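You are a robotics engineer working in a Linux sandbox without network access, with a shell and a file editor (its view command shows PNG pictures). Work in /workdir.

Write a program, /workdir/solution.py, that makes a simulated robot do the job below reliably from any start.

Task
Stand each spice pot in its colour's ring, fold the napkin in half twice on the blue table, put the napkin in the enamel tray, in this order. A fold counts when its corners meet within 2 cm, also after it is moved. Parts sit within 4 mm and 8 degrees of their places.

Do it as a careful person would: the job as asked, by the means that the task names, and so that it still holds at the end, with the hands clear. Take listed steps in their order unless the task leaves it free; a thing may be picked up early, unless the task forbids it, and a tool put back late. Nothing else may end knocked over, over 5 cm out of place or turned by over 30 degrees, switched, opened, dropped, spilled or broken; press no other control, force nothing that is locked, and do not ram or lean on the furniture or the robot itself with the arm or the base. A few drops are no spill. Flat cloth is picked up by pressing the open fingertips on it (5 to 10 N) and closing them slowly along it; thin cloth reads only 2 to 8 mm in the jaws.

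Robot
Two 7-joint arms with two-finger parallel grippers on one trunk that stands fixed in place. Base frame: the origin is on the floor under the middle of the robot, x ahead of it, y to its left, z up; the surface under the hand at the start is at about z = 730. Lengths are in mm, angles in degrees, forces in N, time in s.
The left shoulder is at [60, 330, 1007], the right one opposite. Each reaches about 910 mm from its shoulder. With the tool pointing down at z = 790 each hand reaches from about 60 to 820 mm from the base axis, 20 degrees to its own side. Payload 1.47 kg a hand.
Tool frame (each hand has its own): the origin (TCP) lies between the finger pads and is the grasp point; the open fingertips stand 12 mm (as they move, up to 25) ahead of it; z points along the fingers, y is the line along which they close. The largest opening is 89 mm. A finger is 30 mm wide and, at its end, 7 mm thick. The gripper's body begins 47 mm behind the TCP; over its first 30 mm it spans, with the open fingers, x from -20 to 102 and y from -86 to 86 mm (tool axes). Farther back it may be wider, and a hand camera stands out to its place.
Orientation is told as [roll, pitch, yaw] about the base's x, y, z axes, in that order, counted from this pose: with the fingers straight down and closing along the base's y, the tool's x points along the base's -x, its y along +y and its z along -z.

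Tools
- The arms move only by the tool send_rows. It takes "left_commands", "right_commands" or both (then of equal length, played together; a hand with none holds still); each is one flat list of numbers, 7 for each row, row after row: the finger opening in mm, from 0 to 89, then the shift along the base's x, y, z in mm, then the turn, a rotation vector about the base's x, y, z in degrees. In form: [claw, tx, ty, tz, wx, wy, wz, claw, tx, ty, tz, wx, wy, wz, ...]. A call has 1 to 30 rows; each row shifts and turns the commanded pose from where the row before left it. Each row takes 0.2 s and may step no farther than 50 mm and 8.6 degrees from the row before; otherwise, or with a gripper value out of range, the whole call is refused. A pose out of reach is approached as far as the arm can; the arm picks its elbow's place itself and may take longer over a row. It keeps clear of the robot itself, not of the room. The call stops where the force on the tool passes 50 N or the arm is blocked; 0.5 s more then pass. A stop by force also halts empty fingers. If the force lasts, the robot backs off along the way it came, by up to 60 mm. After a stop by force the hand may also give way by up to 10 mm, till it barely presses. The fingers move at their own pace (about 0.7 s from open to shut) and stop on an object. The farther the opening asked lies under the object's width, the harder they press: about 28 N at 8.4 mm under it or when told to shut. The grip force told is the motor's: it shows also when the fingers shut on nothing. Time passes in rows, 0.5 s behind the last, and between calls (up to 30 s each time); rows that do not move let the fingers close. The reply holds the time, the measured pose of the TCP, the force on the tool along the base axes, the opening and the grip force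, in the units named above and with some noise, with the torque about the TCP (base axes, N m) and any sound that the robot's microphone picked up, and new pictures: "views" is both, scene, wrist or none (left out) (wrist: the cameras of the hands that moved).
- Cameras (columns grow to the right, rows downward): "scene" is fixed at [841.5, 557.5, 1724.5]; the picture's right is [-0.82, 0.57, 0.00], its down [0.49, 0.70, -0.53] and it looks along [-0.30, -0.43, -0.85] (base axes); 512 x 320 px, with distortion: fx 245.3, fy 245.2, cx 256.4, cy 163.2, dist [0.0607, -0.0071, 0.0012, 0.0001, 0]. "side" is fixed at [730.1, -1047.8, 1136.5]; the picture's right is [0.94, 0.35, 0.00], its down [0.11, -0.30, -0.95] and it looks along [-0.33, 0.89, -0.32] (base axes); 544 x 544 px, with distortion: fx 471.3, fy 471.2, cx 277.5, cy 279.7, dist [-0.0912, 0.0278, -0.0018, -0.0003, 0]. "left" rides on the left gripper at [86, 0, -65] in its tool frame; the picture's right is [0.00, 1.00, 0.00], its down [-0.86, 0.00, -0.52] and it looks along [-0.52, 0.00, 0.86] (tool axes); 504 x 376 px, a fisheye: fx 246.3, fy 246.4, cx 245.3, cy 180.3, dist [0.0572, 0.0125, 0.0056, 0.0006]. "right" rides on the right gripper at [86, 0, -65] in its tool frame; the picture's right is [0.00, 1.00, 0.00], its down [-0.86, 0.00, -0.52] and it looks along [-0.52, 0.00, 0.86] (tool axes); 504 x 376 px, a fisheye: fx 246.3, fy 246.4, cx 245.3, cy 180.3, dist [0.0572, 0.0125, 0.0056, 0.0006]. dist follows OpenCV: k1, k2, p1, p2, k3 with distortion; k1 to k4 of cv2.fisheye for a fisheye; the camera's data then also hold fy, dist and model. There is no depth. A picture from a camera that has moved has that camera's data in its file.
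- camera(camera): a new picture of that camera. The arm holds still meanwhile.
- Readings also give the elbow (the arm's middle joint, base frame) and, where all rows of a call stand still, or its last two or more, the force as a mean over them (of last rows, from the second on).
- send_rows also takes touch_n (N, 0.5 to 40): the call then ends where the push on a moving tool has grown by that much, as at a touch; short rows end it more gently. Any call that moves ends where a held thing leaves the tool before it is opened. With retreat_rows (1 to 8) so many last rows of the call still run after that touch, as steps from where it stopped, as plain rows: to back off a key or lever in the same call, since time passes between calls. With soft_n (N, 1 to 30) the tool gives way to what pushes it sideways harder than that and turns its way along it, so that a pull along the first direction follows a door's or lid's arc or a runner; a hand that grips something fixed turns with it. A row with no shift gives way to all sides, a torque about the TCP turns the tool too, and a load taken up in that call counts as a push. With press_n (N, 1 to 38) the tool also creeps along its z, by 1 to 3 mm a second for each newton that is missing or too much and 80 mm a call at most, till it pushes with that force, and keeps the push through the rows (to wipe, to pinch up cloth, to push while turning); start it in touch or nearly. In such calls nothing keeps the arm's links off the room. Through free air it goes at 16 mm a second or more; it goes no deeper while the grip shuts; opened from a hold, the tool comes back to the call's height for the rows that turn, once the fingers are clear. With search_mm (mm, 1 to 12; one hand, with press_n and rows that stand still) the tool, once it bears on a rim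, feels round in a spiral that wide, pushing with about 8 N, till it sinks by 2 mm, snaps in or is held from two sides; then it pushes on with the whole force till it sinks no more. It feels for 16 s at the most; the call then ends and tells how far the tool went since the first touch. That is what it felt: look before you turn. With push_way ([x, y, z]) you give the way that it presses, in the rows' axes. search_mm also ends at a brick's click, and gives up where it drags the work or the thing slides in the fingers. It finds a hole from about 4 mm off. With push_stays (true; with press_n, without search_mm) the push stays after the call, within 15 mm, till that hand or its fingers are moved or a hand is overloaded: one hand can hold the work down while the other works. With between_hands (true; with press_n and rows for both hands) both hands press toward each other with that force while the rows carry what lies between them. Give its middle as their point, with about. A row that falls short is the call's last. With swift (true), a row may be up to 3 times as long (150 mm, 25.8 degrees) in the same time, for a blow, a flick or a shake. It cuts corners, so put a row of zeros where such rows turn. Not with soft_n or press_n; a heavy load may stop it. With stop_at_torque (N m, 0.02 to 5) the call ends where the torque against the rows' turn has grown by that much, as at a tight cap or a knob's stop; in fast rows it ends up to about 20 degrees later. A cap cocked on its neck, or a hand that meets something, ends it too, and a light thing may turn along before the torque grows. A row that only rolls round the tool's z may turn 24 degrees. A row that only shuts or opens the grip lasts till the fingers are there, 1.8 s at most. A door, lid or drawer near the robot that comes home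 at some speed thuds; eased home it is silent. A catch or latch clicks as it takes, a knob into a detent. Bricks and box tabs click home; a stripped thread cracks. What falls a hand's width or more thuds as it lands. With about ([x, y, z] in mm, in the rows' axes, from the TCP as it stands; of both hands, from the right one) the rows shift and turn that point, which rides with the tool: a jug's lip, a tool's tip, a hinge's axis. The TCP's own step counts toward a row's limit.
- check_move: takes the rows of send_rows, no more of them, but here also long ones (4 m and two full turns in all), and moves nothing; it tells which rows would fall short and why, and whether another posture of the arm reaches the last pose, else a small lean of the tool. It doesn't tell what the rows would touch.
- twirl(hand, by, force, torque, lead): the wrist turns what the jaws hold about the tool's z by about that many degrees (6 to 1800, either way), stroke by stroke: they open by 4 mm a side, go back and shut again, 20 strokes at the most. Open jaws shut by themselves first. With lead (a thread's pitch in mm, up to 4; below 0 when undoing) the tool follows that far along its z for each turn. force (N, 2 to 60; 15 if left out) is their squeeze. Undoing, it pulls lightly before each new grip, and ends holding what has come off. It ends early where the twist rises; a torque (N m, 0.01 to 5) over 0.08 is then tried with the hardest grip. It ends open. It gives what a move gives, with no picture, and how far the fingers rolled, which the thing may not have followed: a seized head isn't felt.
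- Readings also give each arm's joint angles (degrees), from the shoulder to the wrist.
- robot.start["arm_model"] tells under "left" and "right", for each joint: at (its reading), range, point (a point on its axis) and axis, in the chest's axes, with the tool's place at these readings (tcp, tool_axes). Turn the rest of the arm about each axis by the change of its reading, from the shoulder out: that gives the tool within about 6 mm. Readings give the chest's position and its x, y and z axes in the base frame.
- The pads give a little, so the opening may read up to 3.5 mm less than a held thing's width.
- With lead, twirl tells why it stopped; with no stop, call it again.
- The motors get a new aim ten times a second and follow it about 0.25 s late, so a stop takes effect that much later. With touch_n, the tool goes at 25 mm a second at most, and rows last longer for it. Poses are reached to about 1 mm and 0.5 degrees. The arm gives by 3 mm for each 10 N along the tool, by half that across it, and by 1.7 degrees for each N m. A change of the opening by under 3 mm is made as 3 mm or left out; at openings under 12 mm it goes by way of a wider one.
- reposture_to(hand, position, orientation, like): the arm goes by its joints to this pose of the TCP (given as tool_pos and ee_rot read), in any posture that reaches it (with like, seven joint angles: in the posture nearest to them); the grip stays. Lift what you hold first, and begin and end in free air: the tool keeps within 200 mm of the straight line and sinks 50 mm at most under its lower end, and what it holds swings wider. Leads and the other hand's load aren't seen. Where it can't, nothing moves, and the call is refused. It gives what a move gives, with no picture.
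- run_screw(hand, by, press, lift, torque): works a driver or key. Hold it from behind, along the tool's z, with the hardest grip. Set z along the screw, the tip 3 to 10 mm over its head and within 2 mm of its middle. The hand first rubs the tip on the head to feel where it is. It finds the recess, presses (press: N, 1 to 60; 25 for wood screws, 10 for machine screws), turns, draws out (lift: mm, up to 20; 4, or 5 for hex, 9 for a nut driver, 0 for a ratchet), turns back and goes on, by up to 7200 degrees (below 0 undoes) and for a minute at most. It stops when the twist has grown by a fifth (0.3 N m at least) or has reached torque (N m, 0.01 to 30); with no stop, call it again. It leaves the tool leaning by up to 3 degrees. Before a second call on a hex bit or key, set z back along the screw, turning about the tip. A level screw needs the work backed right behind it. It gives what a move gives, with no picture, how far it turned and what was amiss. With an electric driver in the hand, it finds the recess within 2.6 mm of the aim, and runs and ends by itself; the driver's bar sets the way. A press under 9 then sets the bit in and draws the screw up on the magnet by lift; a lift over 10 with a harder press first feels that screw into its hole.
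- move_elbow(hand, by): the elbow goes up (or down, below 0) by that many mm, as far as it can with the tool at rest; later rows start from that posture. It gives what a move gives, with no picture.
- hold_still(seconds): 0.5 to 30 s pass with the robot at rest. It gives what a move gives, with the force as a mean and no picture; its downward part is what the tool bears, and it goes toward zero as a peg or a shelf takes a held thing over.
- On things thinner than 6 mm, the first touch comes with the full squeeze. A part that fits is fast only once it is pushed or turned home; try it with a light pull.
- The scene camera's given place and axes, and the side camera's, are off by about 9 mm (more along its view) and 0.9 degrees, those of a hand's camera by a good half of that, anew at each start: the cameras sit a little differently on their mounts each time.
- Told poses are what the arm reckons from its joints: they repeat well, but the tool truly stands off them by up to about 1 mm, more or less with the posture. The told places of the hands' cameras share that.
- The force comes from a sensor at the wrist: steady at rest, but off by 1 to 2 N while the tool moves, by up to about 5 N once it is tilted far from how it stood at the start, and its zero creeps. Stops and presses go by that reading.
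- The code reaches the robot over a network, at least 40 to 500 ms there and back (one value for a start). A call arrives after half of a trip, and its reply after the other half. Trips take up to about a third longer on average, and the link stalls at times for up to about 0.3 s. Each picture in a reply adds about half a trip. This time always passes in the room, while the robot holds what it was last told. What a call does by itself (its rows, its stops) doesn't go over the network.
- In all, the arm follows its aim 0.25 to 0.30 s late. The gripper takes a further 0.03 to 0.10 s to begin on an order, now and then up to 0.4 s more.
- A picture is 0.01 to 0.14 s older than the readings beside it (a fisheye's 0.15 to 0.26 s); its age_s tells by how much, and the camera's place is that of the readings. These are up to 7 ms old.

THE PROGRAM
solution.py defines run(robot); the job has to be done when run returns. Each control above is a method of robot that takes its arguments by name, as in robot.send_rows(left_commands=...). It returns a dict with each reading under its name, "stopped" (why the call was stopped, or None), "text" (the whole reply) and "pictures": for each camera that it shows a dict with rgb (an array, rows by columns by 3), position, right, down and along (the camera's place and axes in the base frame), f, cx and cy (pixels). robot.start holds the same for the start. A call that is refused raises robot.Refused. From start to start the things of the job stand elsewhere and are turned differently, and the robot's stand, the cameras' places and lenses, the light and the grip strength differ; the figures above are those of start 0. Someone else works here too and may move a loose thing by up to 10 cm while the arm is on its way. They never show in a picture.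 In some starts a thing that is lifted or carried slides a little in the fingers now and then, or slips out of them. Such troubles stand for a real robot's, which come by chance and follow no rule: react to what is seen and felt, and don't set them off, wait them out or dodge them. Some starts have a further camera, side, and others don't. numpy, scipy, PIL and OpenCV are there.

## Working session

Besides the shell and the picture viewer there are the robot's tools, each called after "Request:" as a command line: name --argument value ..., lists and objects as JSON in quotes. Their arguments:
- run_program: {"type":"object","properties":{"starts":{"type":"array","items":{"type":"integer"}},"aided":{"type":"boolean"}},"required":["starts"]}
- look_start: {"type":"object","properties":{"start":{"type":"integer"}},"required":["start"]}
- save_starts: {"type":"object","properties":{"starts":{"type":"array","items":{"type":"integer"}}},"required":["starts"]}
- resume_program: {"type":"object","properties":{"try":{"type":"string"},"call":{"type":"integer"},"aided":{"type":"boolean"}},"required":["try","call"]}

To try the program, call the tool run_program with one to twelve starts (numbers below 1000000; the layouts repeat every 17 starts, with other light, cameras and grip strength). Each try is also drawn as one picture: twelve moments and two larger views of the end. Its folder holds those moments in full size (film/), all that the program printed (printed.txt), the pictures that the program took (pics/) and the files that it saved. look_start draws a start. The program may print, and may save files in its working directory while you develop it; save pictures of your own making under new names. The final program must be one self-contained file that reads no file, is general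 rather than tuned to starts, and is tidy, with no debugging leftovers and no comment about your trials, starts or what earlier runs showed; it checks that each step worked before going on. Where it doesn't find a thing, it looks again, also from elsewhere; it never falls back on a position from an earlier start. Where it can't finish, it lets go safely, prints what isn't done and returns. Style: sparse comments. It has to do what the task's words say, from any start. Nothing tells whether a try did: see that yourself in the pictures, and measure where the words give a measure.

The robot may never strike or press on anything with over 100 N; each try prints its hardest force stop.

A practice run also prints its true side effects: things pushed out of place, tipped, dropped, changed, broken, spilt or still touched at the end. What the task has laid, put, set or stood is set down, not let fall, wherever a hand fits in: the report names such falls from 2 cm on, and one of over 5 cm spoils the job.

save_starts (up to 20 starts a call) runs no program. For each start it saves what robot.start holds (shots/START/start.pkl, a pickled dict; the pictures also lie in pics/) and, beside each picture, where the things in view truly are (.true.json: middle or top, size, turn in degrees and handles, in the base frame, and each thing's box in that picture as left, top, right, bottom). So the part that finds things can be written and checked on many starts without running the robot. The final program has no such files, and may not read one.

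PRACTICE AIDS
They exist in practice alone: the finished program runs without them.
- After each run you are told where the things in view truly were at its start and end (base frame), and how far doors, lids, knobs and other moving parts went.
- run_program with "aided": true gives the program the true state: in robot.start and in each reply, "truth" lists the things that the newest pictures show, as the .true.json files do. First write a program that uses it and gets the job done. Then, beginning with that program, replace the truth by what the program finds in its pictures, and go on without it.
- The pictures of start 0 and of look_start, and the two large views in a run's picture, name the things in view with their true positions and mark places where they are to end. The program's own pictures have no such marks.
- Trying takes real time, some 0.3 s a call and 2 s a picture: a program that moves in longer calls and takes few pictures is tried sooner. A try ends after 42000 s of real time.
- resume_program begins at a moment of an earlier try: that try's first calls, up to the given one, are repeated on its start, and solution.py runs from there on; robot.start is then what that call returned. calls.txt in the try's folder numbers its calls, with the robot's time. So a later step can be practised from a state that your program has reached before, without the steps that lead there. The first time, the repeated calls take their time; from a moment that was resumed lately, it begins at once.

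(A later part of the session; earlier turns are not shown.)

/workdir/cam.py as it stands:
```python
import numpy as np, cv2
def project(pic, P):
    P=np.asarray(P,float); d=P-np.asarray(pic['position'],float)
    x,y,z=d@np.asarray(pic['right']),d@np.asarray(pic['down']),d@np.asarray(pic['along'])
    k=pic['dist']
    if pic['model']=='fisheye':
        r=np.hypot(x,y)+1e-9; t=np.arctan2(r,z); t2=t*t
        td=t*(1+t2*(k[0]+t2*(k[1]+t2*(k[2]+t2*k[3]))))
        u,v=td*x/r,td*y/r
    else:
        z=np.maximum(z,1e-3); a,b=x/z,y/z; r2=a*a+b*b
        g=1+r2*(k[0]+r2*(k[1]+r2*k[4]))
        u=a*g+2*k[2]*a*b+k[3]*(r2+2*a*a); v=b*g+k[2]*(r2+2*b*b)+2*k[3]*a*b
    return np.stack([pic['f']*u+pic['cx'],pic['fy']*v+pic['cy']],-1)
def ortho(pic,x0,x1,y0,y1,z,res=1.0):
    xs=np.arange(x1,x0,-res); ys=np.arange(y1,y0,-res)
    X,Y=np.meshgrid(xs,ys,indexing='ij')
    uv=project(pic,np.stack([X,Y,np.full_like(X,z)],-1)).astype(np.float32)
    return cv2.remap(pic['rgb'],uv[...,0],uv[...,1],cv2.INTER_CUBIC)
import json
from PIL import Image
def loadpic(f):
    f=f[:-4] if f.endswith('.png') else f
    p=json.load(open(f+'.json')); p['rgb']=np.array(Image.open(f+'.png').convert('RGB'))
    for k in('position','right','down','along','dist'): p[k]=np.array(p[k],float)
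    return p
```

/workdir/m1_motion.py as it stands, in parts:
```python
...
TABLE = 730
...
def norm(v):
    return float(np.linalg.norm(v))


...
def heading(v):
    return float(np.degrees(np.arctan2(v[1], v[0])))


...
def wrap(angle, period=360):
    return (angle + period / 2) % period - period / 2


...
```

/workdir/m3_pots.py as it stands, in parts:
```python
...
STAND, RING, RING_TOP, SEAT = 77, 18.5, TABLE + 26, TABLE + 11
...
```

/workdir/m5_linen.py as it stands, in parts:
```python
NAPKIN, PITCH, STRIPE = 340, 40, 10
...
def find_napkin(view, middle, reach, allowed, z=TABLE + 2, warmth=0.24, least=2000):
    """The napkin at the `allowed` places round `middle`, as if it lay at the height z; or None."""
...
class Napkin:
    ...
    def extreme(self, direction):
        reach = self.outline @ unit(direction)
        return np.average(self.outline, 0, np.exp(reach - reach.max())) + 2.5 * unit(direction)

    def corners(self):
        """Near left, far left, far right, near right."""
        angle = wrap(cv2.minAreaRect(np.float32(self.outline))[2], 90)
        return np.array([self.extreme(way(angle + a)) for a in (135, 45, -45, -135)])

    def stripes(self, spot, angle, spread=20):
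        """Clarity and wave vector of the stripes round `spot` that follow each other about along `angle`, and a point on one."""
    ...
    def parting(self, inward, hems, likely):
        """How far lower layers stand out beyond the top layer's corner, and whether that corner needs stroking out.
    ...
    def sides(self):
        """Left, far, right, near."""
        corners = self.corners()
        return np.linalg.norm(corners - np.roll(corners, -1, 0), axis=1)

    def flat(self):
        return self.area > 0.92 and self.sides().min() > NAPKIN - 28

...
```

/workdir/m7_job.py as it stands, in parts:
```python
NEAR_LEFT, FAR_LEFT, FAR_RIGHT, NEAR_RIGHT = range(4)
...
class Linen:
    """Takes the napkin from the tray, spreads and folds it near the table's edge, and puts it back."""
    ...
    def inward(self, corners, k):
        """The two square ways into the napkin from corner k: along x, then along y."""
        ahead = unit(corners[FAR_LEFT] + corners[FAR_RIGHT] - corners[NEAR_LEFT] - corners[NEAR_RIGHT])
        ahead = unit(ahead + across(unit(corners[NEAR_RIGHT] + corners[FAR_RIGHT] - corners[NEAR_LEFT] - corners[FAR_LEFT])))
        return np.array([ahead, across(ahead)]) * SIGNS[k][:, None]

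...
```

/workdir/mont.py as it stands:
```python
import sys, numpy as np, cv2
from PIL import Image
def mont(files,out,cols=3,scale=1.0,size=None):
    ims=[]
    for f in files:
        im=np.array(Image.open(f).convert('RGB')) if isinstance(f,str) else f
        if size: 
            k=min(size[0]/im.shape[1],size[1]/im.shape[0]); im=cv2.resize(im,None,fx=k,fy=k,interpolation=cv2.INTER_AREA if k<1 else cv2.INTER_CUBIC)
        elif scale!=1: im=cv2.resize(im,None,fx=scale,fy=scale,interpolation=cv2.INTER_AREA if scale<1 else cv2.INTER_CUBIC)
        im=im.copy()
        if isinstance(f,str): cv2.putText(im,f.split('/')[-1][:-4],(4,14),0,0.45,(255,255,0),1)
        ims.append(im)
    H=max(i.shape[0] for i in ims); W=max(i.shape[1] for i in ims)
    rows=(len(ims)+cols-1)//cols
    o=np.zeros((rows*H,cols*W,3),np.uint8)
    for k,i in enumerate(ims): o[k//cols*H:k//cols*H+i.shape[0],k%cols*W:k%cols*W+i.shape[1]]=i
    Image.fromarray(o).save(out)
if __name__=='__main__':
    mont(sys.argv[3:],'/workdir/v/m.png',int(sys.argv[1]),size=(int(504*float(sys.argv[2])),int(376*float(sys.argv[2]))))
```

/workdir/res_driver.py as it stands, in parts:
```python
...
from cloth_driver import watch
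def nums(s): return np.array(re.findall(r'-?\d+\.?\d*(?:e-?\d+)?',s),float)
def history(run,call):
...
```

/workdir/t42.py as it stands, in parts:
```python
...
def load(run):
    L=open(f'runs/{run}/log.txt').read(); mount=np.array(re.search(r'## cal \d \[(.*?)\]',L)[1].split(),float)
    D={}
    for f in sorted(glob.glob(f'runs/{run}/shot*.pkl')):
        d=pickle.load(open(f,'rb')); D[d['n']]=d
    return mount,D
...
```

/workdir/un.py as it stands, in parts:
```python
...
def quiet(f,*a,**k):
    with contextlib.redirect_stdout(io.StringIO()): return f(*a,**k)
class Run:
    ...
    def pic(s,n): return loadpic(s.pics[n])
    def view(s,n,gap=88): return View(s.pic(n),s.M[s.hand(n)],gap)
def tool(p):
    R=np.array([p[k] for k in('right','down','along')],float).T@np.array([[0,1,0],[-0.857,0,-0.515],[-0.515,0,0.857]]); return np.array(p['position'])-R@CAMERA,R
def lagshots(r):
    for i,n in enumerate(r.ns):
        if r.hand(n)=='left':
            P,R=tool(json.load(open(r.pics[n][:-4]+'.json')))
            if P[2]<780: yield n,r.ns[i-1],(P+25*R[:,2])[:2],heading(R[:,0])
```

```bash
cd /workdir && cat t44.py t48.py cn.py un.py up.py; ls runs/169_start2029 runs/169_start2029/pics | head -30
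```

```text
from un import *
ims=[]
for k in sys.argv[1:]:
    r=Run(k); ls=list(lagshots(r)); print(k,[(n,t.round().tolist()) for n,_,t,_ in ls])
    grp=[ls[0]]
    for l in ls[1:]:
        if l[0]-grp[-1][0]<12: grp.append(l)
    def o(n,c,half=125,px=300,z=734):
        im=ortho(r.pic(n),c[0]-half,c[0]+half,c[1]-half,c[1]+half,z,2*half/px).copy()[:px,:px]; cv2.putText(im,f'{k[-4:]} #{n}',(5,15),0,0.5,(255,255,0),1); return im
    def j(n):
        im=cv2.resize(r.pic(n)['rgb'][160:320,165:325],(300,300),interpolation=cv2.INTER_CUBIC); cv2.putText(im,f'#{n}',(5,15),0,0.5,(255,255,0),1); return im
    q=r.ns[r.ns.index(grp[-1][0])+1]; sc=[g for g in grp if abs(g[2][1]-grp[0][2][1])<50]
    ims+=[o(grp[0][1],grp[0][2]-[70,125],200),j(sc[-1][0]),j(grp[len(sc)][0]),j(grp[-1][0]),o(q,grp[-1][2]+[-70,40])]
    print('  after',r.ns[r.ns.index(q):][:10])
mont(ims,'v/m.png',5)
from un import *
ims=[]
for k in sys.argv[1:]:
    r=Run(k); ls=list(lagshots(r))
    grp=[ls[0]]
    for l in ls[1:]:
        if l[0]-grp[-1][0]<12: grp.append(l)
    def o(n,c,half=45,px=187,z=734):
        im=ortho(r.pic(n),c[0]-half,c[0]+half,c[1]-half,c[1]+half,z,2*half/px).copy()[:px,:px]; im=np.uint8(np.clip(im*1.3,0,255)); cv2.putText(im,f'{k[-4:]} #{n}',(5,15),0,0.5,(255,255,0),1); return cv2.resize(im,(187,187))
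    def j(n):
        im=cv2.resize(r.pic(n)['rgb'][190:280,195:285],(187,187),interpolation=cv2.INTER_CUBIC); im=np.uint8(255*(im/255)**0.65); cv2.putText(im,f'#{n}',(5,15),0,0.5,(255,255,0),1); return im
    q=r.ns[r.ns.index(grp[-1][0])+1]; sc=[g for g in grp if abs(g[2][1]-grp[0][2][1])<50]
    ims+=[o(grp[0][1],grp[0][2]+[-15,22]),j(sc[-1][0]),j(grp[-1][0]),o(q,grp[-1][2]+[-15,-15])]
    print(k,len(sc),len(grp)-len(sc))
mont(ims,'v/m.png',8)
import sys,glob,os
r=sys.argv[1]; ns=sorted(int(os.path.basename(f).split('_')[0]) for f in glob.glob(f'runs/{r}/pics/*t.png') if '/000_' not in f)
cs=[l.split()[:2] for l in open(f'runs/{r}/calls.txt') if 'camera' in l]; print(len(ns),len(cs),[(n,cs[ns.index(int(n))]) for n in sys.argv[2:]])
from spy import *
import os,pickle,io,contextlib
from cam import loadpic,ortho
from mont import mont
def quiet(f,*a,**k):
    with contextlib.redirect_stdout(io.StringIO()): return f(*a,**k)
class Run:
    def __init__(s,name):
        s.d='runs/'+name; s.name=name
        s.pics={int(os.path.basename(f)[:-4].split('_')[0]):f for f in sorted(glob.glob(s.d+'/pics/*t.png')) if '/000_' not in f}
        s.ns=sorted(s.pics); f=s.d+'/mounts.pkl'
        if not os.path.exists(f):
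            M={}; R=[]; L=[]
            for n in s.ns[:16]:
                h=s.hand(n)
                if h=='right' and L: break
                v=View(loadpic(s.pics[n]),np.zeros(6),88); e=empty_stand(v)
                if e: (R if h=='right' else L).append((v,e[0])); col=e[1] if len(R)==1 and not L else col
            M['right'],st,_=calibrate(*zip(*R[1:])); M['left'],_,_=calibrate(*zip(*L),fixed=st); M['stand']=st; M['colours']=col
            pickle.dump(M,open(f,'wb'))
        s.M=pickle.load(open(f,'rb'))
    def hand(s,n): return 'left' if 'left' in os.path.basename(s.pics[n]) else 'right'
    def pic(s,n): return loadpic(s.pics[n])
    def view(s,n,gap=88): return View(s.pic(n),s.M[s.hand(n)],gap)
def tool(p):
    R=np.array([p[k] for k in('right','down','along')],float).T@np.array([[0,1,0],[-0.857,0,-0.515],[-0.515,0,0.857]]); return np.array(p['position'])-R@CAMERA,R
def lagshots(r):
    for i,n in enumerate(r.ns):
        if r.hand(n)=='left':
            P,R=tool(json.load(open(r.pics[n][:-4]+'.json')))
            if P[2]<780: yield n,r.ns[i-1],(P+25*R[:,2])[:2],heading(R[:,0])
# up.py cols scale run:n,n
import sys,glob
from mont import mont
fs=[]
for a in sys.argv[3:]:
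    r,ns=a.split(':'); fs+=[glob.glob(f'runs/{r}/pics/{int(n):03d}_*t.png')[0] for n in ns.split(',')]
k=float(sys.argv[2]); mont(fs,'v/m.png',int(sys.argv[1]),size=(int(504*k),int(376*k)))
runs/169_start2029:
calls.txt
film
film.png
pics
printed.txt
solution.py

runs/169_start2029/pics:
000_left.json
000_left.png
000_right.json
000_right.png
000_scene.json
000_scene.png
000_side.json
000_side.png
004_right.json
004_right.png
007_right.json
007_right.png
010_right.json
010_right.png
015_right.json
015_right.png
020_right.json
020_right.png
024_right.json
024_right.png
027_right.json
```

```bash
cd /workdir && tail -n 110 runs/169_start2029/calls.txt | cut -c1-220
```

```text
257 469.6 s send_rows
258 475.3 s send_rows
259 477.4 s send_rows
260 481.3 s send_rows
261 483.4 s send_rows
262 485.2 s send_rows
263 487.1 s send_rows
264 488.6 s send_rows
265 491.9 s send_rows
266 493.6 s send_rows
267 495.1 s send_rows
268 496.3 s send_rows
269 497.4 s send_rows
270 499.4 s reposture_to
271 500.6 s send_rows
272 502.1 s send_rows
273 503.1 s send_rows
274 505.1 s reposture_to
275 505.4 s camera
276 509.8 s reposture_to
277 514.9 s reposture_to
278 517.8 s send_rows
279 523.6 s send_rows
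280 525.1 s send_rows
281 528.7 s send_rows
282 530.8 s send_rows
283 533.0 s send_rows
284 533.9 s send_rows
285 535.5 s send_rows
286 539.0 s send_rows
287 541.1 s send_rows
288 541.4 s camera
289 543.0 s send_rows
290 546.8 s send_rows
291 547.0 s camera
292 552.3 s send_rows
293 552.6 s camera
294 554.1 s send_rows
295 557.8 s send_rows
296 559.3 s send_rows
297 563.9 s send_rows
298 565.4 s send_rows
299 566.7 s send_rows
300 571.9 s reposture_to
301 573.1 s send_rows
302 574.4 s send_rows
303 575.4 s send_rows
304 577.5 s reposture_to
305 577.8 s camera
306 581.0 s send_rows
307 583.6 s send_rows
308 585.2 s send_rows
309 590.1 s send_rows
310 592.2 s send_rows
311 593.2 s send_rows
312 595.6 s send_rows
313 597.2 s send_rows
314 602.1 s send_rows
315 603.5 s send_rows
316 604.8 s send_rows
317 606.1 s send_rows
318 607.1 s send_rows
319 608.6 s reposture_to
320 608.9 s camera
321 614.1 s reposture_to
322 614.4 s camera
323 616.1 s send_rows
324 618.1 s send_rows
325 619.7 s send_rows
326 622.8 s send_rows
327 624.9 s send_rows
328 626.4 s send_rows
329 628.1 s send_rows
330 629.1 s send_rows
331 631.6 s reposture_to
332 631.9 s camera
333 634.8 s reposture_to
334 635.0 s camera
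335 636.8 s reposture_to
336 638.7 s send_rows
337 640.5 s send_rows
338 642.3 s send_rows
339 652.8 s send_rows
340 655.0 s send_rows
341 661.7 s send_rows
342 664.1 s send_rows
343 666.6 s send_rows
344 667.7 s send_rows
345 669.3 s send_rows
346 670.2 s send_rows
347 673.8 s reposture_to
348 674.0 s camera
349 676.5 s reposture_to
350 676.7 s camera
351 680.1 s reposture_to
352 680.3 s camera
353 682.1 s send_rows
354 684.1 s send_rows
355 685.6 s send_rows
356 688.4 s send_rows
357 689.8 s send_rows
358 691.1 s send_rows
359 692.7 s send_rows
360 693.6 s send_rows
361 695.5 s reposture_to
362 695.7 s camera
363 698.5 s reposture_to
364 701.0 s reposture_to
365 701.2 s camera
366 703.8 s reposture_to
```

```bash
cd /workdir && cat > t60.py <<'E'
from un import *
ims=[]
for k in sys.argv[1:]:
    r=quiet(Run,k); ls=list(lagshots(r))
    last=ls[-1]
    def o(n,c,half=110,px=250,z=734):
        im=ortho(r.pic(n),c[0]-half,c[0]+half,c[1]-half,c[1]+half,z,2*half/px).copy()[:px,:px]; im=np.uint8(np.clip(im*1.2,0,255)); cv2.putText(im,f'{k[-4:]} #{n}',(5,15),0,0.5,(255,255,0),1); return cv2.resize(im,(px,px))
    after=r.ns[r.ns.index(last[0])+1:]
    zs=[round(tool(json.load(open(r.pics[n][:-4]+'.json')))[0][2]) for n in after]
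    print(k,len(ls),list(zip(after,zs)))
    sel=[]
    for n,z in zip(after,zs):
        if z>zs[0]+40: break
        sel.append(n)
    ims+=[o(n,last[2]+[-60,40]) for n in sel]
mont(ims,'v/m.png',6)
E
python3 t60.py $(for s in $(seq 2024 2035); do echo 169_start$s; done)
```

```text
169_start2024 5 [(528, 905), (530, 903), (541, 1024), (543, 1024), (558, 1024), (560, 904), (562, 903), (572, 1024), (575, 909)]
169_start2025 3 [(406, 904), (408, 903), (419, 1024), (421, 1023), (435, 1024), (438, 904), (440, 903), (450, 1023), (453, 909)]
169_start2026 3 [(488, 904), (490, 904), (500, 1024), (502, 1024), (517, 1024), (519, 904), (521, 904), (531, 1024), (534, 909)]
169_start2027 2 [(379, 905), (382, 903), (392, 1024), (394, 1024), (409, 1024), (411, 904), (413, 903), (424, 1024), (427, 909)]
169_start2028 2 [(358, 904), (360, 903), (371, 1023), (373, 1023), (388, 1024), (390, 904), (392, 903), (403, 1034), (406, 909)]
169_start2029 3 [(351, 905), (367, 904), (369, 903), (379, 1024), (382, 1024), (397, 1024), (399, 904), (401, 904), (411, 1024), (414, 909)]
169_start2030 2 [(381, 904), (384, 903), (394, 1024), (396, 1024), (411, 1024), (413, 904), (415, 903), (426, 1033), (429, 909)]
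169_start2031 2 [(342, 905), (345, 903), (355, 1024), (357, 1024), (372, 1024), (374, 904), (376, 903), (387, 1024), (390, 909)]
169_start2032 2 [(587, 904), (589, 903), (599, 1024), (601, 1024), (616, 1024), (618, 904), (620, 903), (630, 1035), (633, 909), (635, 978), (637, 909)]
169_start2033 2 [(447, 904), (449, 903), (459, 1023), (461, 1024), (476, 1024), (478, 905), (480, 904), (491, 1024), (494, 909)]
169_start2034 3 [(357, 904), (359, 903), (370, 1024), (372, 1024), (387, 1024), (389, 904), (391, 904), (401, 1024), (405, 909), (407, 977), (409, 909)]
169_start2035 2 [(433, 904), (435, 903), (446, 1024), (448, 1024), (463, 1024), (465, 905), (467, 903), (477, 1035), (480, 909)]
```

View /workdir/v/m.png

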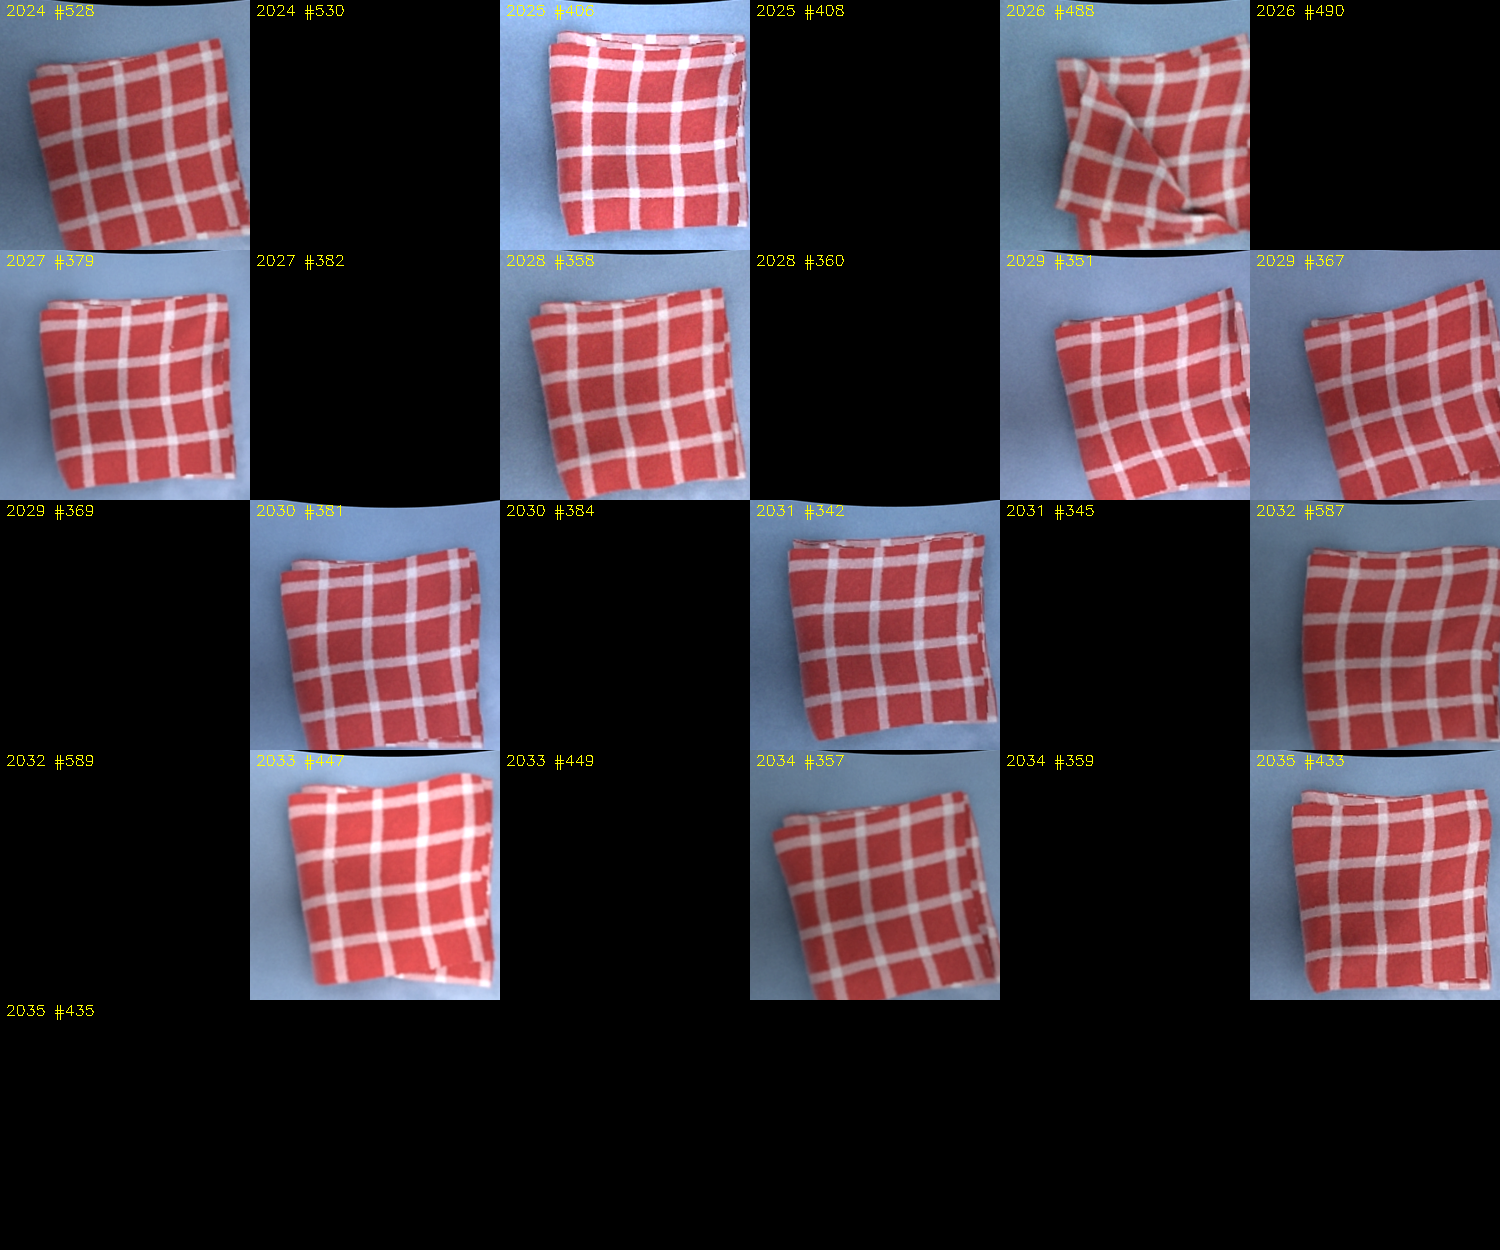

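```bash
cd /workdir && cat > d169.py <<'E'
import numpy as np
D={2024:([484,246],-70,[[583,200],[581,196],[578,194],[578,197]]),
2025:([524,127],-102,[[607,54],[602,51],[606,49],[609,59]]),
2027:([493,370],-87,[[587,312],[581,307],[581,308],[583,320]]),
2028:([681,409],-64,[[788,384],[782,376],[783,377],[778,388]]),
2029:([566,313],-122,[[639,219],[622,213],[613,210],[618,215]]),
2030:([681,398],-87,[[767,328],[758,319],[751,317],[753,324]]),
2031:([591,305],-89,[[687,238],[685,243],[682,242],[685,251]]),
2032:([664,388],-107,[[713,288],[707,291],[714,292],[717,302]]),
2033:([452,310],-109,[[502,216],[489,206],[481,210],[486,214]]),
2034:([530,265],-104,[[571,171],[565,164],[561,163],[563,167]]),
2035:([659,419],-116,[[719,327],[711,322],[704,321],[703,329]])}
def frame(c,a,P):
    P=np.array(P,float); d=P.mean(0)-c; h=np.degrees(np.arctan2(d[1],d[0])); diag=a+45+90*round((h-a-45)/90)
    t=np.radians(-45-diag); R=np.array([[np.cos(t),-np.sin(t)],[np.sin(t),np.cos(t)]])
    return (P-P[2])@R.T, h-diag
if __name__=='__main__':
    A=[]
    for k,(c,a,P) in D.items():
        Q,off=frame(c,a,P); A.append(Q); print(k,Q.round().astype(int).tolist(),round(off),round(max(np.linalg.norm(p-q) for p in Q for q in Q),1))
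    print(np.mean(A,0).round(1).tolist(),np.std(A,0).round(1).tolist())
E
python3 d169.py
cat > t61.py <<'E'
from un import *
import re
class R0: pass
for k in sys.argv[1:]:
    r=quiet(Run,k); ls=list(lagshots(r)); last=ls[-1]
    L=Linen(None,None,r.M['stand'])
    # flat pictures
    hems=None
    grp=[l for l in ls if last[0]-l[0]<40]
    i=r.ns.index(grp[0][0])
    ok=lambda p:np.ones(p.shape[:-1],bool)&(np.linalg.norm(p-L.stand,axis=-1)>STAND+8)
    for n in r.ns[i-2:i-7:-1]:
        v=r.view(n); c=np.array([420,last[2][1]+130]); nap=find_napkin(v,c,230,ok)
        if nap and nap.flat():
            quiet(L.see_hems,nap); hems=L.hems; break
    print(k,'hems',hems[0] if hems is not None else None)
    if hems is None: continue
    after=r.ns[r.ns.index(last[0])+1:]
    v=r.view(grp[0][1]); nap=find_napkin(v,np.array([370,last[2][1]+130]),230,ok)
    print('  half',nap.sides().round(),end=''); 
    for kk in (FAR_LEFT,FAR_RIGHT): L.parting(nap,kk,hems[kk])
    for n in after[:3]:
        nap=find_napkin(r.view(n),last[2]+[-60,40],170,ok)
        if nap: print('  ',n,nap.sides().round(),end=''); L.parting(nap,FAR_RIGHT,hems[0])
E
python3 t61.py $(for s in $(seq 2024 2035); do echo 169_start$s; done) 2>&1 | tail -80
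```

```text
2024 [[7, 4], [4, 1], [0, 0], [1, 3]] -2 7.8
2025 [[0, 5], [-4, 1], [0, 0], [1, 10]] 15 10.6
2027 [[6, 4], [0, -1], [0, 0], [3, 12]] 9 13.2
2028 [[8, 4], [-1, 0], [0, 0], [0, 12]] 4 12.6
2029 [[17, 21], [6, 7], [0, 0], [2, 7]] 17 27.5
2030 [[17, 10], [7, 2], [0, 0], [2, 7]] -3 19.4
2031 [[5, -4], [3, 1], [0, 0], [3, 9]] 11 13.2
2032 [[0, -4], [-6, -3], [0, 0], [0, 10]] -1 14.9
2033 [[18, 13], [9, -1], [0, 0], [3, 5]] -5 21.8
2034 [[8, 10], [4, 2], [0, 0], [1, 4]] -11 12.8
2035 [[11, 12], [6, 4], [0, 0], [-4, 7]] 9 16.2
[[8.7, 6.8], [2.4, 1.1], [0.0, 0.0], [1.1, 7.9]] [[6.0, 7.1], [4.6, 2.6], [0.0, 0.0], [2.0, 2.9]]
169_start2024 hems [15. 15.]
  half [163. 348. 171. 352.]   ## parting [ 1.2 12.4] 0.0
   ## parting [1.6 1.6] 0.0
   528 [175. 168. 176. 167.]   ## parting [2.1 1.9] 0.0
   541 [126. 165. 171. 181.]   ## parting [3.3 4.1] 0.0
169_start2025 hems [15. 15.]
  half [162. 348. 168. 355.]   ## parting [-1.3 12.8] 0.0
   ## parting [-0.5  1. ] 0.0
   406 [179. 166. 168. 161.]   ## parting [11.5  2.7] 0.0
   419 [139. 168. 168. 171.]   ## parting [13.2  3. ] 0.7
169_start2026 hems [ 5. 15.]
  half [172. 342. 171. 357.]   ## parting [1.6 1.5] 0.0
   ## parting [1.2 2.7] 0.0
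   488 [176. 171. 172. 190.]   ## parting [24.8 -1.3] 0.0
   500 [124. 165. 181. 207.]   ## parting [-2.3  5.3] 15.6
169_start2027 hems [15. 15.]
  half [164. 349. 168. 351.]   ## parting [ 1.3 16.1] 0.0
   ## parting [1.7 0.4] 0.0
   379 [173. 170. 172. 158.]   ## parting [1.9 4.8] 0.0
   392 [139. 168. 170. 174.]   ## parting [5.1 2.5] 0.8
169_start2028 hems [15. 15.]
  half [163. 345. 171. 354.]   ## parting [ 1.1 11.3] 0.0
   ## parting [0.5 1.2] 0.0
   358 [173. 172. 171. 160.]   ## parting [2.3 4.2] 0.0
   371 [131. 164. 174. 176.]   ## parting [5.8 5.4] 0.0
169_start2029 hems [15. 15.]
  half [165. 347. 170. 353.]   ## parting [ 0.7 14.9] 0.0
   ## parting [ 0.8 -0.4] 0.0
   351 [170. 167. 182. 161.]   ## parting [2.8 5.3] 0.6
   367 [170. 171. 188. 164.]   ## parting [2.5 5. ] 0.0
169_start2030 hems [15. 15.]
  half [164. 345. 170. 352.]   ## parting [0.6 9.3] 0.0
   ## parting [0.9 1.7] 0.0
   381 [168. 174. 180. 158.]   ## parting [1.1 8.5] 0.0
   394 [123. 166. 176. 183.]   ## parting [ 1.8 10.3] 0.0
169_start2031 hems [15. 15.]
  half [166. 351. 170. 353.]   ## parting [ 0.  15.5] 0.0
   ## parting [-0.3  0.1] 0.0
   342 [182. 173. 169. 167.]   ## parting [7.2 1.6] 0.0
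   355 [144. 168. 165. 172.]   ## parting [10.6  7.3] 0.0
169_start2032 hems [15. 15.]
  half [163. 351. 171. 356.]   ## parting [-0.1 16.7] 0.0
   ## parting [0.8 1.2] 0.0
   587 [178. 168. 167. 163.]   ## parting [ 4.8 -3.3] 0.6
   599 [127. 160. 168. 178.]   ## parting [ 8.5 30.5] 0.0
169_start2033 hems [15. 15.]
  half [166. 349. 168. 352.]   ## parting [ 1.8 13.4] 0.0
   ## parting [1.1 1. ] 0.0
   447 [169. 179. 182. 155.]   ## parting [1.6 7.7] 0.2
   459 [138. 166. 180. 165.]   ## parting [2.1 8.4] 0.8
169_start2034 hems [15. 15.]
  half [167. 347. 169. 352.]   ## parting [ 1.4 10.6] 0.0
   ## parting [1.4 1.3] 0.0
   357 [172. 175. 171. 167.]   ## parting [1.9 9.9] 0.0
   370 [125. 165. 173. 180.]   ## parting [3.5 8.8] 0.0
169_start2035 hems None
```

```bash
cd /workdir && cat > t62.py <<'E'
from un import *
import re
out={}
def cap(f,*a):
    b=io.StringIO()
    with contextlib.redirect_stdout(b): f(*a)
    return np.array([float(x) for x in re.findall(r'-?\d+\.?\d*',b.getvalue().split('parting')[1])])
ims=[]
for k in sys.argv[1:]:
  try:
    r=quiet(Run,k); ls=list(lagshots(r))
    grp=[ls[0]]
    for l in ls[1:]:
        if l[0]-grp[-1][0]<14: grp.append(l)
    last=grp[-1]
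    L=Linen(None,None,r.M['stand'])
    hems=None
    i=r.ns.index(grp[0][0])
    ok=lambda p:(np.linalg.norm(p-L.stand,axis=-1)>STAND+8)&(p[...,1]<grp[0][2][1]+80)
    for n in r.ns[i-2:i-7:-1]:
        v=r.view(n); c=np.array([grp[0][2][0]-20,grp[0][2][1]-130]); nap=find_napkin(v,c,230,ok)
        if nap and nap.flat():
            quiet(L.see_hems,nap); hems=L.hems; break
    if hems is None: print(k,'nohems'); continue
    after=r.ns[r.ns.index(last[0])+1:]
    half=find_napkin(r.view(grp[0][1]),grp[0][2]-[70,130],230,ok); C=half.corners(); inward=L.inward(C,FAR_RIGHT)
    hp=cap(L.parting,half,FAR_LEFT,hems[FAR_LEFT])
    view=r.view(last[0],3); P,R=tool(json.load(open(r.pics[last[0]][:-4]+'.json'))); tip=last[2]
    below = find_napkin(view, tip - 50 * inward[1], 65, lambda p: ok(p) & ((tip - p) @ inward[1] > 10), least=50)
    above = find_napkin(view, tip + [-30, 100] @ inward, 110, lambda p: ok(p) & ((p - tip) @ inward[1] > 10), TABLE + 7, least=500)
    corner=below.extreme(-inward.sum(0))
    cl,w,st=above.stripes(tip+[8,30]@inward,heading(inward[0]),20)
    xs=wrap(inward[0]@(st-corner)-hems[0,0],PITCH); ang=wrap(heading(w)-heading(inward[0]))
    o=(above.outline-tip)@inward.T
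    edge=[round(o[np.abs(o[:,1]-y)<2,0].min()+inward[0]@(tip-corner),1) for y in (20,30,45,70,100)]
    nap=find_napkin(r.view(after[0]),last[2]+[-60,40],170,ok); p=cap(L.parting,nap,FAR_RIGHT,hems[0]); Q=nap.corners()
    rot=wrap(heading(L.inward(Q,FAR_RIGHT)[0])-heading(inward[0]))
    print(k[-4:],hems[0].astype(int),'half',hp[:2].round(),half.sides().round()[[0,2]],'tipx %.0f'%(inward[0]@(tip-corner)),'cmove',(inward@(corner-C[FAR_RIGHT])).round(),'xs %.0f a %.0f cl %.2f'%(xs,ang,cl),'edge',np.round(edge).astype(int),'| over %.0f short %.0f rot %.0f'%(nap.sides()[2]-p[0]-168,p[1],rot),'tipmove',(inward@(Q[FAR_RIGHT]-corner)).round(),'nr',(inward@(Q[NEAR_RIGHT]-C[NEAR_RIGHT])).round())
    im=ortho(r.pic(last[0]),tip[0]-60,tip[0]+50,tip[1]-80,tip[1]+140,736,0.6).copy(); cv2.putText(im,f'{k[-4:]} {nap.sides()[2]-p[0]-168:.0f}',(5,15),0,0.5,(255,255,0),1); ims.append(cv2.resize(im,(366,183)))
  except Exception as e: print(k,repr(e))
mont(ims,'v/m.png',4)
E
python3 t62.py $(for s in $(seq 2024 2035); do echo 169_start$s; done) $(for s in $(seq 2012 2023); do echo 146_start$s; done) 2>&1 | tail -80
```

```text
2024 [15 15] half [ 1. 12.] [163. 171.] tipx 12 cmove [-1. 37.] xs 4 a 12 cl 0.23 edge [-1  0  2  4  3] | over 6 short 2 rot 7 tipmove [-7. -5.] nr [-5. 13.]
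2025 [15 15] half [-1. 13.] [162. 169.] tipx 9 cmove [14.  3.] xs 12 a -14 cl 0.37 edge [-14 -16 -17 -19 -17] | over -11 short 3 rot 0 tipmove [-7. -5.] nr [7. 7.]
2026 [ 5 15] half [2. 1.] [173. 171.] tipx 11 cmove [ 3. 15.] xs -11 a 4 cl 0.29 edge [ 7  8  7  8 12] | over -21 short -1 rot 6 tipmove [ -2. -10.] nr [ -1. -10.]
2027 [15 15] half [ 1. 16.] [164. 168.] tipx 14 cmove [-3. 11.] xs -17 a -10 cl 0.36 edge [-3 -2 -2 -2 -2] | over 2 short 5 rot 3 tipmove [ 1. -9.] nr [1. 4.]
2028 [15 15] half [ 1. 11.] [163. 171.] tipx 16 cmove [-5. 21.] xs 10 a 10 cl 0.19 edge [-1  0  3  2  4] | over 1 short 4 rot 7 tipmove [-2. -9.] nr [-8.  5.]
2029 [15 15] half [ 1. 15.] [165. 170.] tipx 7 cmove [-2.  9.] xs 0 a -20 cl 0.15 edge [ 0  0  1  3 10] | over 11 short 5 rot 9 tipmove [-12.  -3.] nr [ -5. -15.]
2030 [15 15] half [ 0. 10.] [165. 170.] tipx 7 cmove [1. 8.] xs 5 a 0 cl 0.20 edge [ -7  -7  -7  -9 -10] | over 11 short 8 rot 3 tipmove [-8. -3.] nr [2. 8.]
2031 [15 15] half [-0. 16.] [164. 169.] tipx 16 cmove [-5. 10.] xs 12 a -6 cl 0.34 edge [-7 -7 -6 -7 -6] | over -6 short 2 rot 2 tipmove [ -1. -10.] nr [-6.  2.]
2032 [15 15] half [ 0. 16.] [164. 171.] tipx 15 cmove [-6. 13.] xs 14 a 6 cl 0.18 edge [3 4 6 7 9] | over -6 short -3 rot -1 tipmove [ 10. -32.] nr [-0. -3.]
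2033 [15 15] half [ 2. 13.] [165. 168.] tipx 10 cmove [-2. 13.] xs 4 a 2 cl 0.26 edge [-1 -1 -2 -2 -2] | over 13 short 8 rot 1 tipmove [ -3. -21.] nr [9. 6.]
2034 [15 15] half [ 2. 11.] [167. 169.] tipx 15 cmove [-6. 28.] xs 5 a 8 cl 0.17 edge [3 4 6 6 9] | over 1 short 10 rot 11 tipmove [-1. -2.] nr [-9.  0.]
2035 [15 15] half [ 0. 14.] [165. 170.] tipx 11 cmove [-1.  9.] xs -4 a 12 cl 0.19 edge [-5 -4 -6 -6 -6] | over 6 short 2 rot -1 tipmove [ -2. -12.] nr [4. 7.]
2012 [15 15] half [ 0. 15.] [164. 171.] tipx 13 cmove [-1. 15.] xs -7 a 14 cl 0.11 edge [3 4 3 4 6] | over 11 short 16 rot 8 tipmove [-3. -4.] nr [-5. -7.]
2013 [15 15] half [ 1. 15.] [164. 170.] tipx 13 cmove [-2. 23.] xs 12 a 12 cl 0.15 edge [0 1 5 2 4] | over 8 short 1 rot 8 tipmove [-11.  -3.] nr [-7.  5.]
2014 [15 15] half [ 0. 15.] [162. 169.] tipx 15 cmove [-2. 10.] xs -1 a -2 cl 0.22 edge [-5 -5 -5 -7 -6] | over 11 short 2 rot 4 tipmove [-12.  -4.] nr [-2.  3.]
2015 [15 15] half [ 2. 14.] [165. 171.] tipx 13 cmove [-5. 26.] xs 19 a -20 cl 0.20 edge [2 4 5 7 6] | over 7 short 8 rot 9 tipmove [-4. -8.] nr [-11.  -1.]
2016 [15 15] half [ 1. 10.] [163. 169.] tipx 14 cmove [-3.  7.] xs -11 a 20 cl 0.16 edge [-4 -5 -6 -7 -3] | over 12 short 5 rot 2 tipmove [-9. -3.] nr [0. 8.]
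2017 [15 15] half [ 1. 15.] [166. 171.] tipx 10 cmove [ 4. 16.] xs 13 a -4 cl 0.18 edge [-2  0  0 -1  0] | over 7 short 6 rot 6 tipmove [-7. -7.] nr [3. 1.]
2018 [15 15] half [ 1. 12.] [168. 170.] tipx 12 cmove [-6. 21.] xs -10 a -2 cl 0.37 edge [-1  0  1  1  3] | over -23 short -3 rot 6 tipmove [-6. -5.] nr [-9.  4.]
2019 [15 15] half [ 2. 14.] [164. 168.] tipx 8 cmove [5. 1.] xs 2 a -4 cl 0.21 edge [-11 -13 -15 -18 -16] | over -0 short 3 rot -2 tipmove [-1. -8.] nr [6. 6.]
2020 [15 15] half [ 2. 11.] [165. 166.] tipx 16 cmove [-7.  7.] xs -13 a -20 cl 0.30 edge [-6 -8 -8 -8 -3] | over 0 short 2 rot 1 tipmove [ -1. -10.] nr [-3.  1.]
2021 [15 15] half [ 1. 10.] [166. 166.] tipx 13 cmove [-10.  11.] xs 10 a -4 cl 0.22 edge [-4 -3 -4 -3 -1] | over -0 short 12 rot 1 tipmove [  0. -16.] nr [-7.  1.]
2022 [15 15] half [ 0. 12.] [165. 171.] tipx 10 cmove [ 7. 20.] xs 9 a 0 cl 0.26 edge [ 1 -1 -4 -4 -4] | over 4 short 13 rot 4 tipmove [-4. -6.] nr [5. 6.]
2023 [15 15] half [ 0. 12.] [162. 168.] tipx 12 cmove [-1.  6.] xs 15 a -6 cl 0.36 edge [-10 -11 -11 -12 -10] | over 11 short 18 rot -0 tipmove [ -9. -18.] nr [1. 9.]
```

View /workdir/v/m.png

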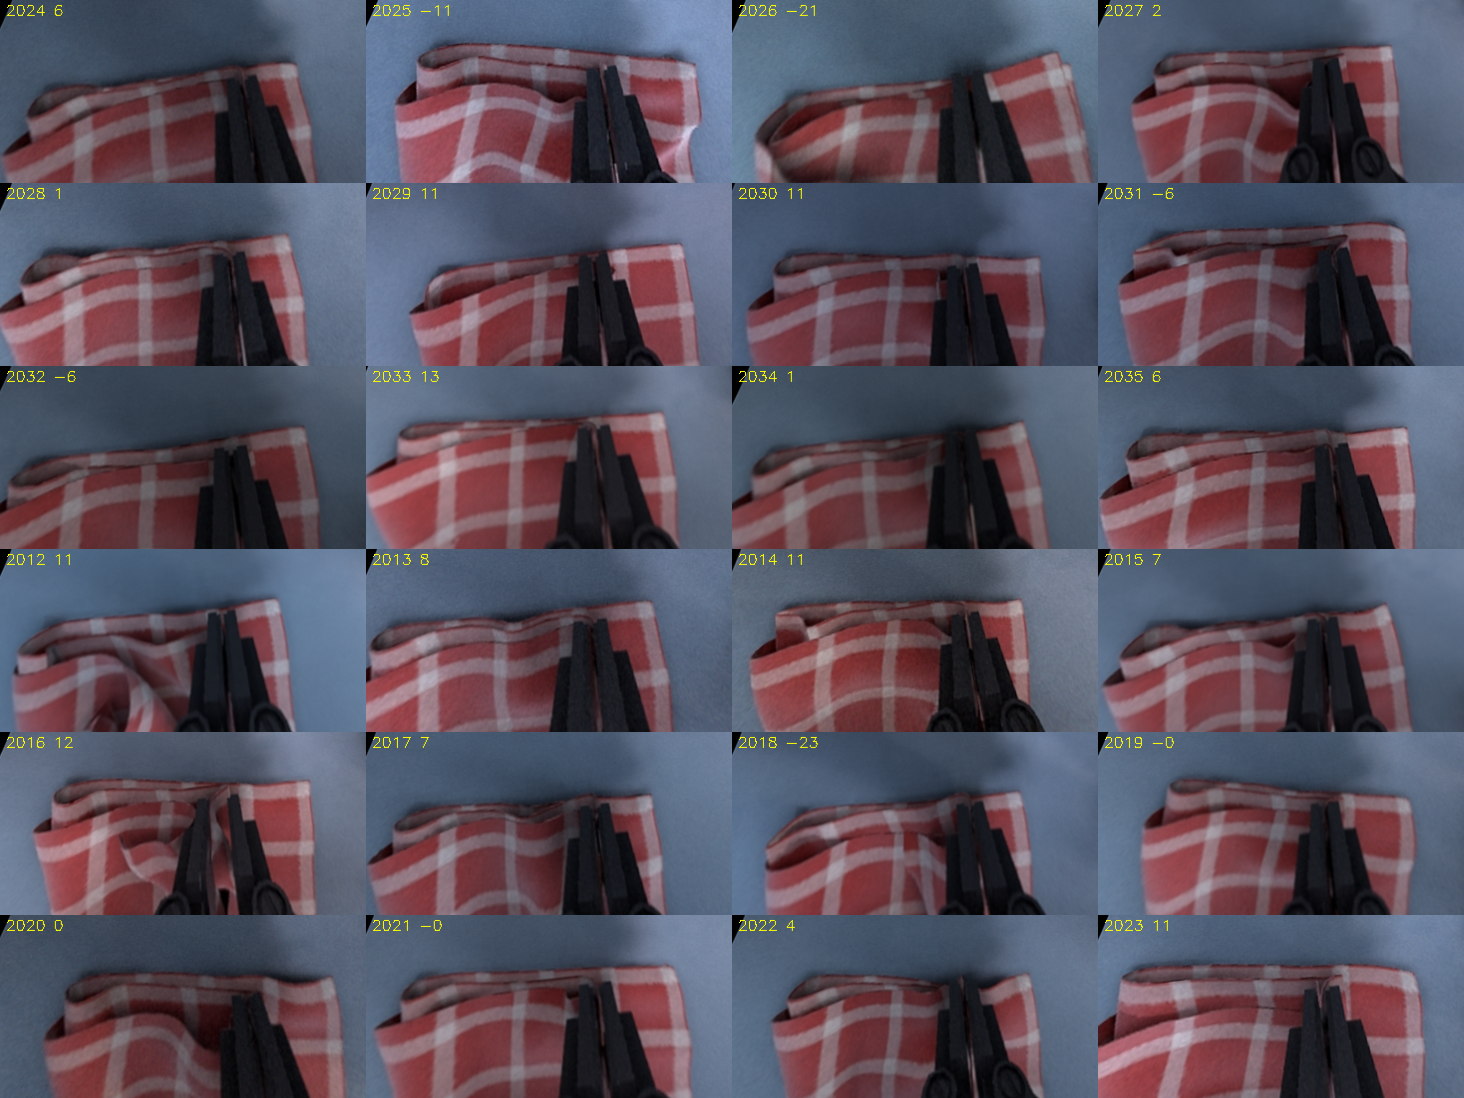

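```bash
cd /workdir && python3 t44.py 169_start2026 169_start2025 169_start2024 146_start2018 && python3 cn.py 169_start2026 488; sed -n 395,445p runs/169_start2026/calls.txt | tr '\n' ';'
```

```text
169_start2026 [(470, [445.0, 236.0]), (473, [438.0, -5.0]), (475, [434.0, 9.0])]
  after [488, 490, 500, 502, 517, 519, 521, 531, 534]
169_start2025 [(388, [433.0, 138.0]), (391, [438.0, -109.0]), (393, [424.0, -104.0])]
  after [406, 408, 419, 421, 435, 438, 440, 450, 453]
169_start2024 [(506, [435.0, 226.0]), (509, [441.0, -24.0]), (512, [441.0, -17.0]), (514, [441.0, -12.0]), (516, [440.0, -7.0])]
  after [528, 530, 541, 543, 558, 560, 562, 572, 575]
146_start2018 [(424, [516.0, 171.0]), (427, [516.0, -76.0]), (429, [521.0, -71.0]), (431, [521.0, -78.0]), (580, [515.0, 166.0]), (586, [515.0, 167.0]), (589, [518.0, -71.0]), (592, [521.0, -63.0]), (594, [518.0, -69.0])]
  after [444, 448, 471, 485, 487, 489, 512, 535, 550, 572]
103 103 [('488', ['437', '740.6'])]
395 653.7 s send_rows;396 655.7 s send_rows;397 660.3 s send_rows;398 662.3 s send_rows;399 664.7 s send_rows;400 665.7 s send_rows;401 667.0 s send_rows;402 669.6 s send_rows;403 671.2 s send_rows;404 672.6 s send_rows;405 673.6 s send_rows;406 674.8 s send_rows;407 677.0 s reposture_to;408 678.0 s send_rows;409 679.4 s send_rows;410 680.2 s send_rows;411 682.0 s reposture_to;412 682.1 s camera;413 686.4 s reposture_to;414 691.4 s reposture_to;415 694.7 s send_rows;416 700.3 s send_rows;417 701.7 s send_rows;418 705.1 s send_rows;419 707.1 s send_rows;420 707.2 s camera;421 708.5 s send_rows;422 712.1 s send_rows;423 712.1 s camera;424 717.3 s send_rows;425 717.3 s camera;426 718.5 s send_rows;427 721.9 s send_rows;428 723.3 s send_rows;429 727.7 s send_rows;430 728.9 s send_rows;431 730.1 s send_rows;432 735.0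 s reposture_to;433 736.2 s send_rows;434 737.4 s send_rows;435 738.2 s send_rows;436 740.5 s reposture_to;437 740.6 s camera;438 745.7 s reposture_to;439 745.7 s camera;440 747.3 s send_rows;441 749.2 s send_rows;442 750.6 s send_rows;443 752.6 s send_rows;444 753.8 s send_rows;445 755.0 s send_rows;
```

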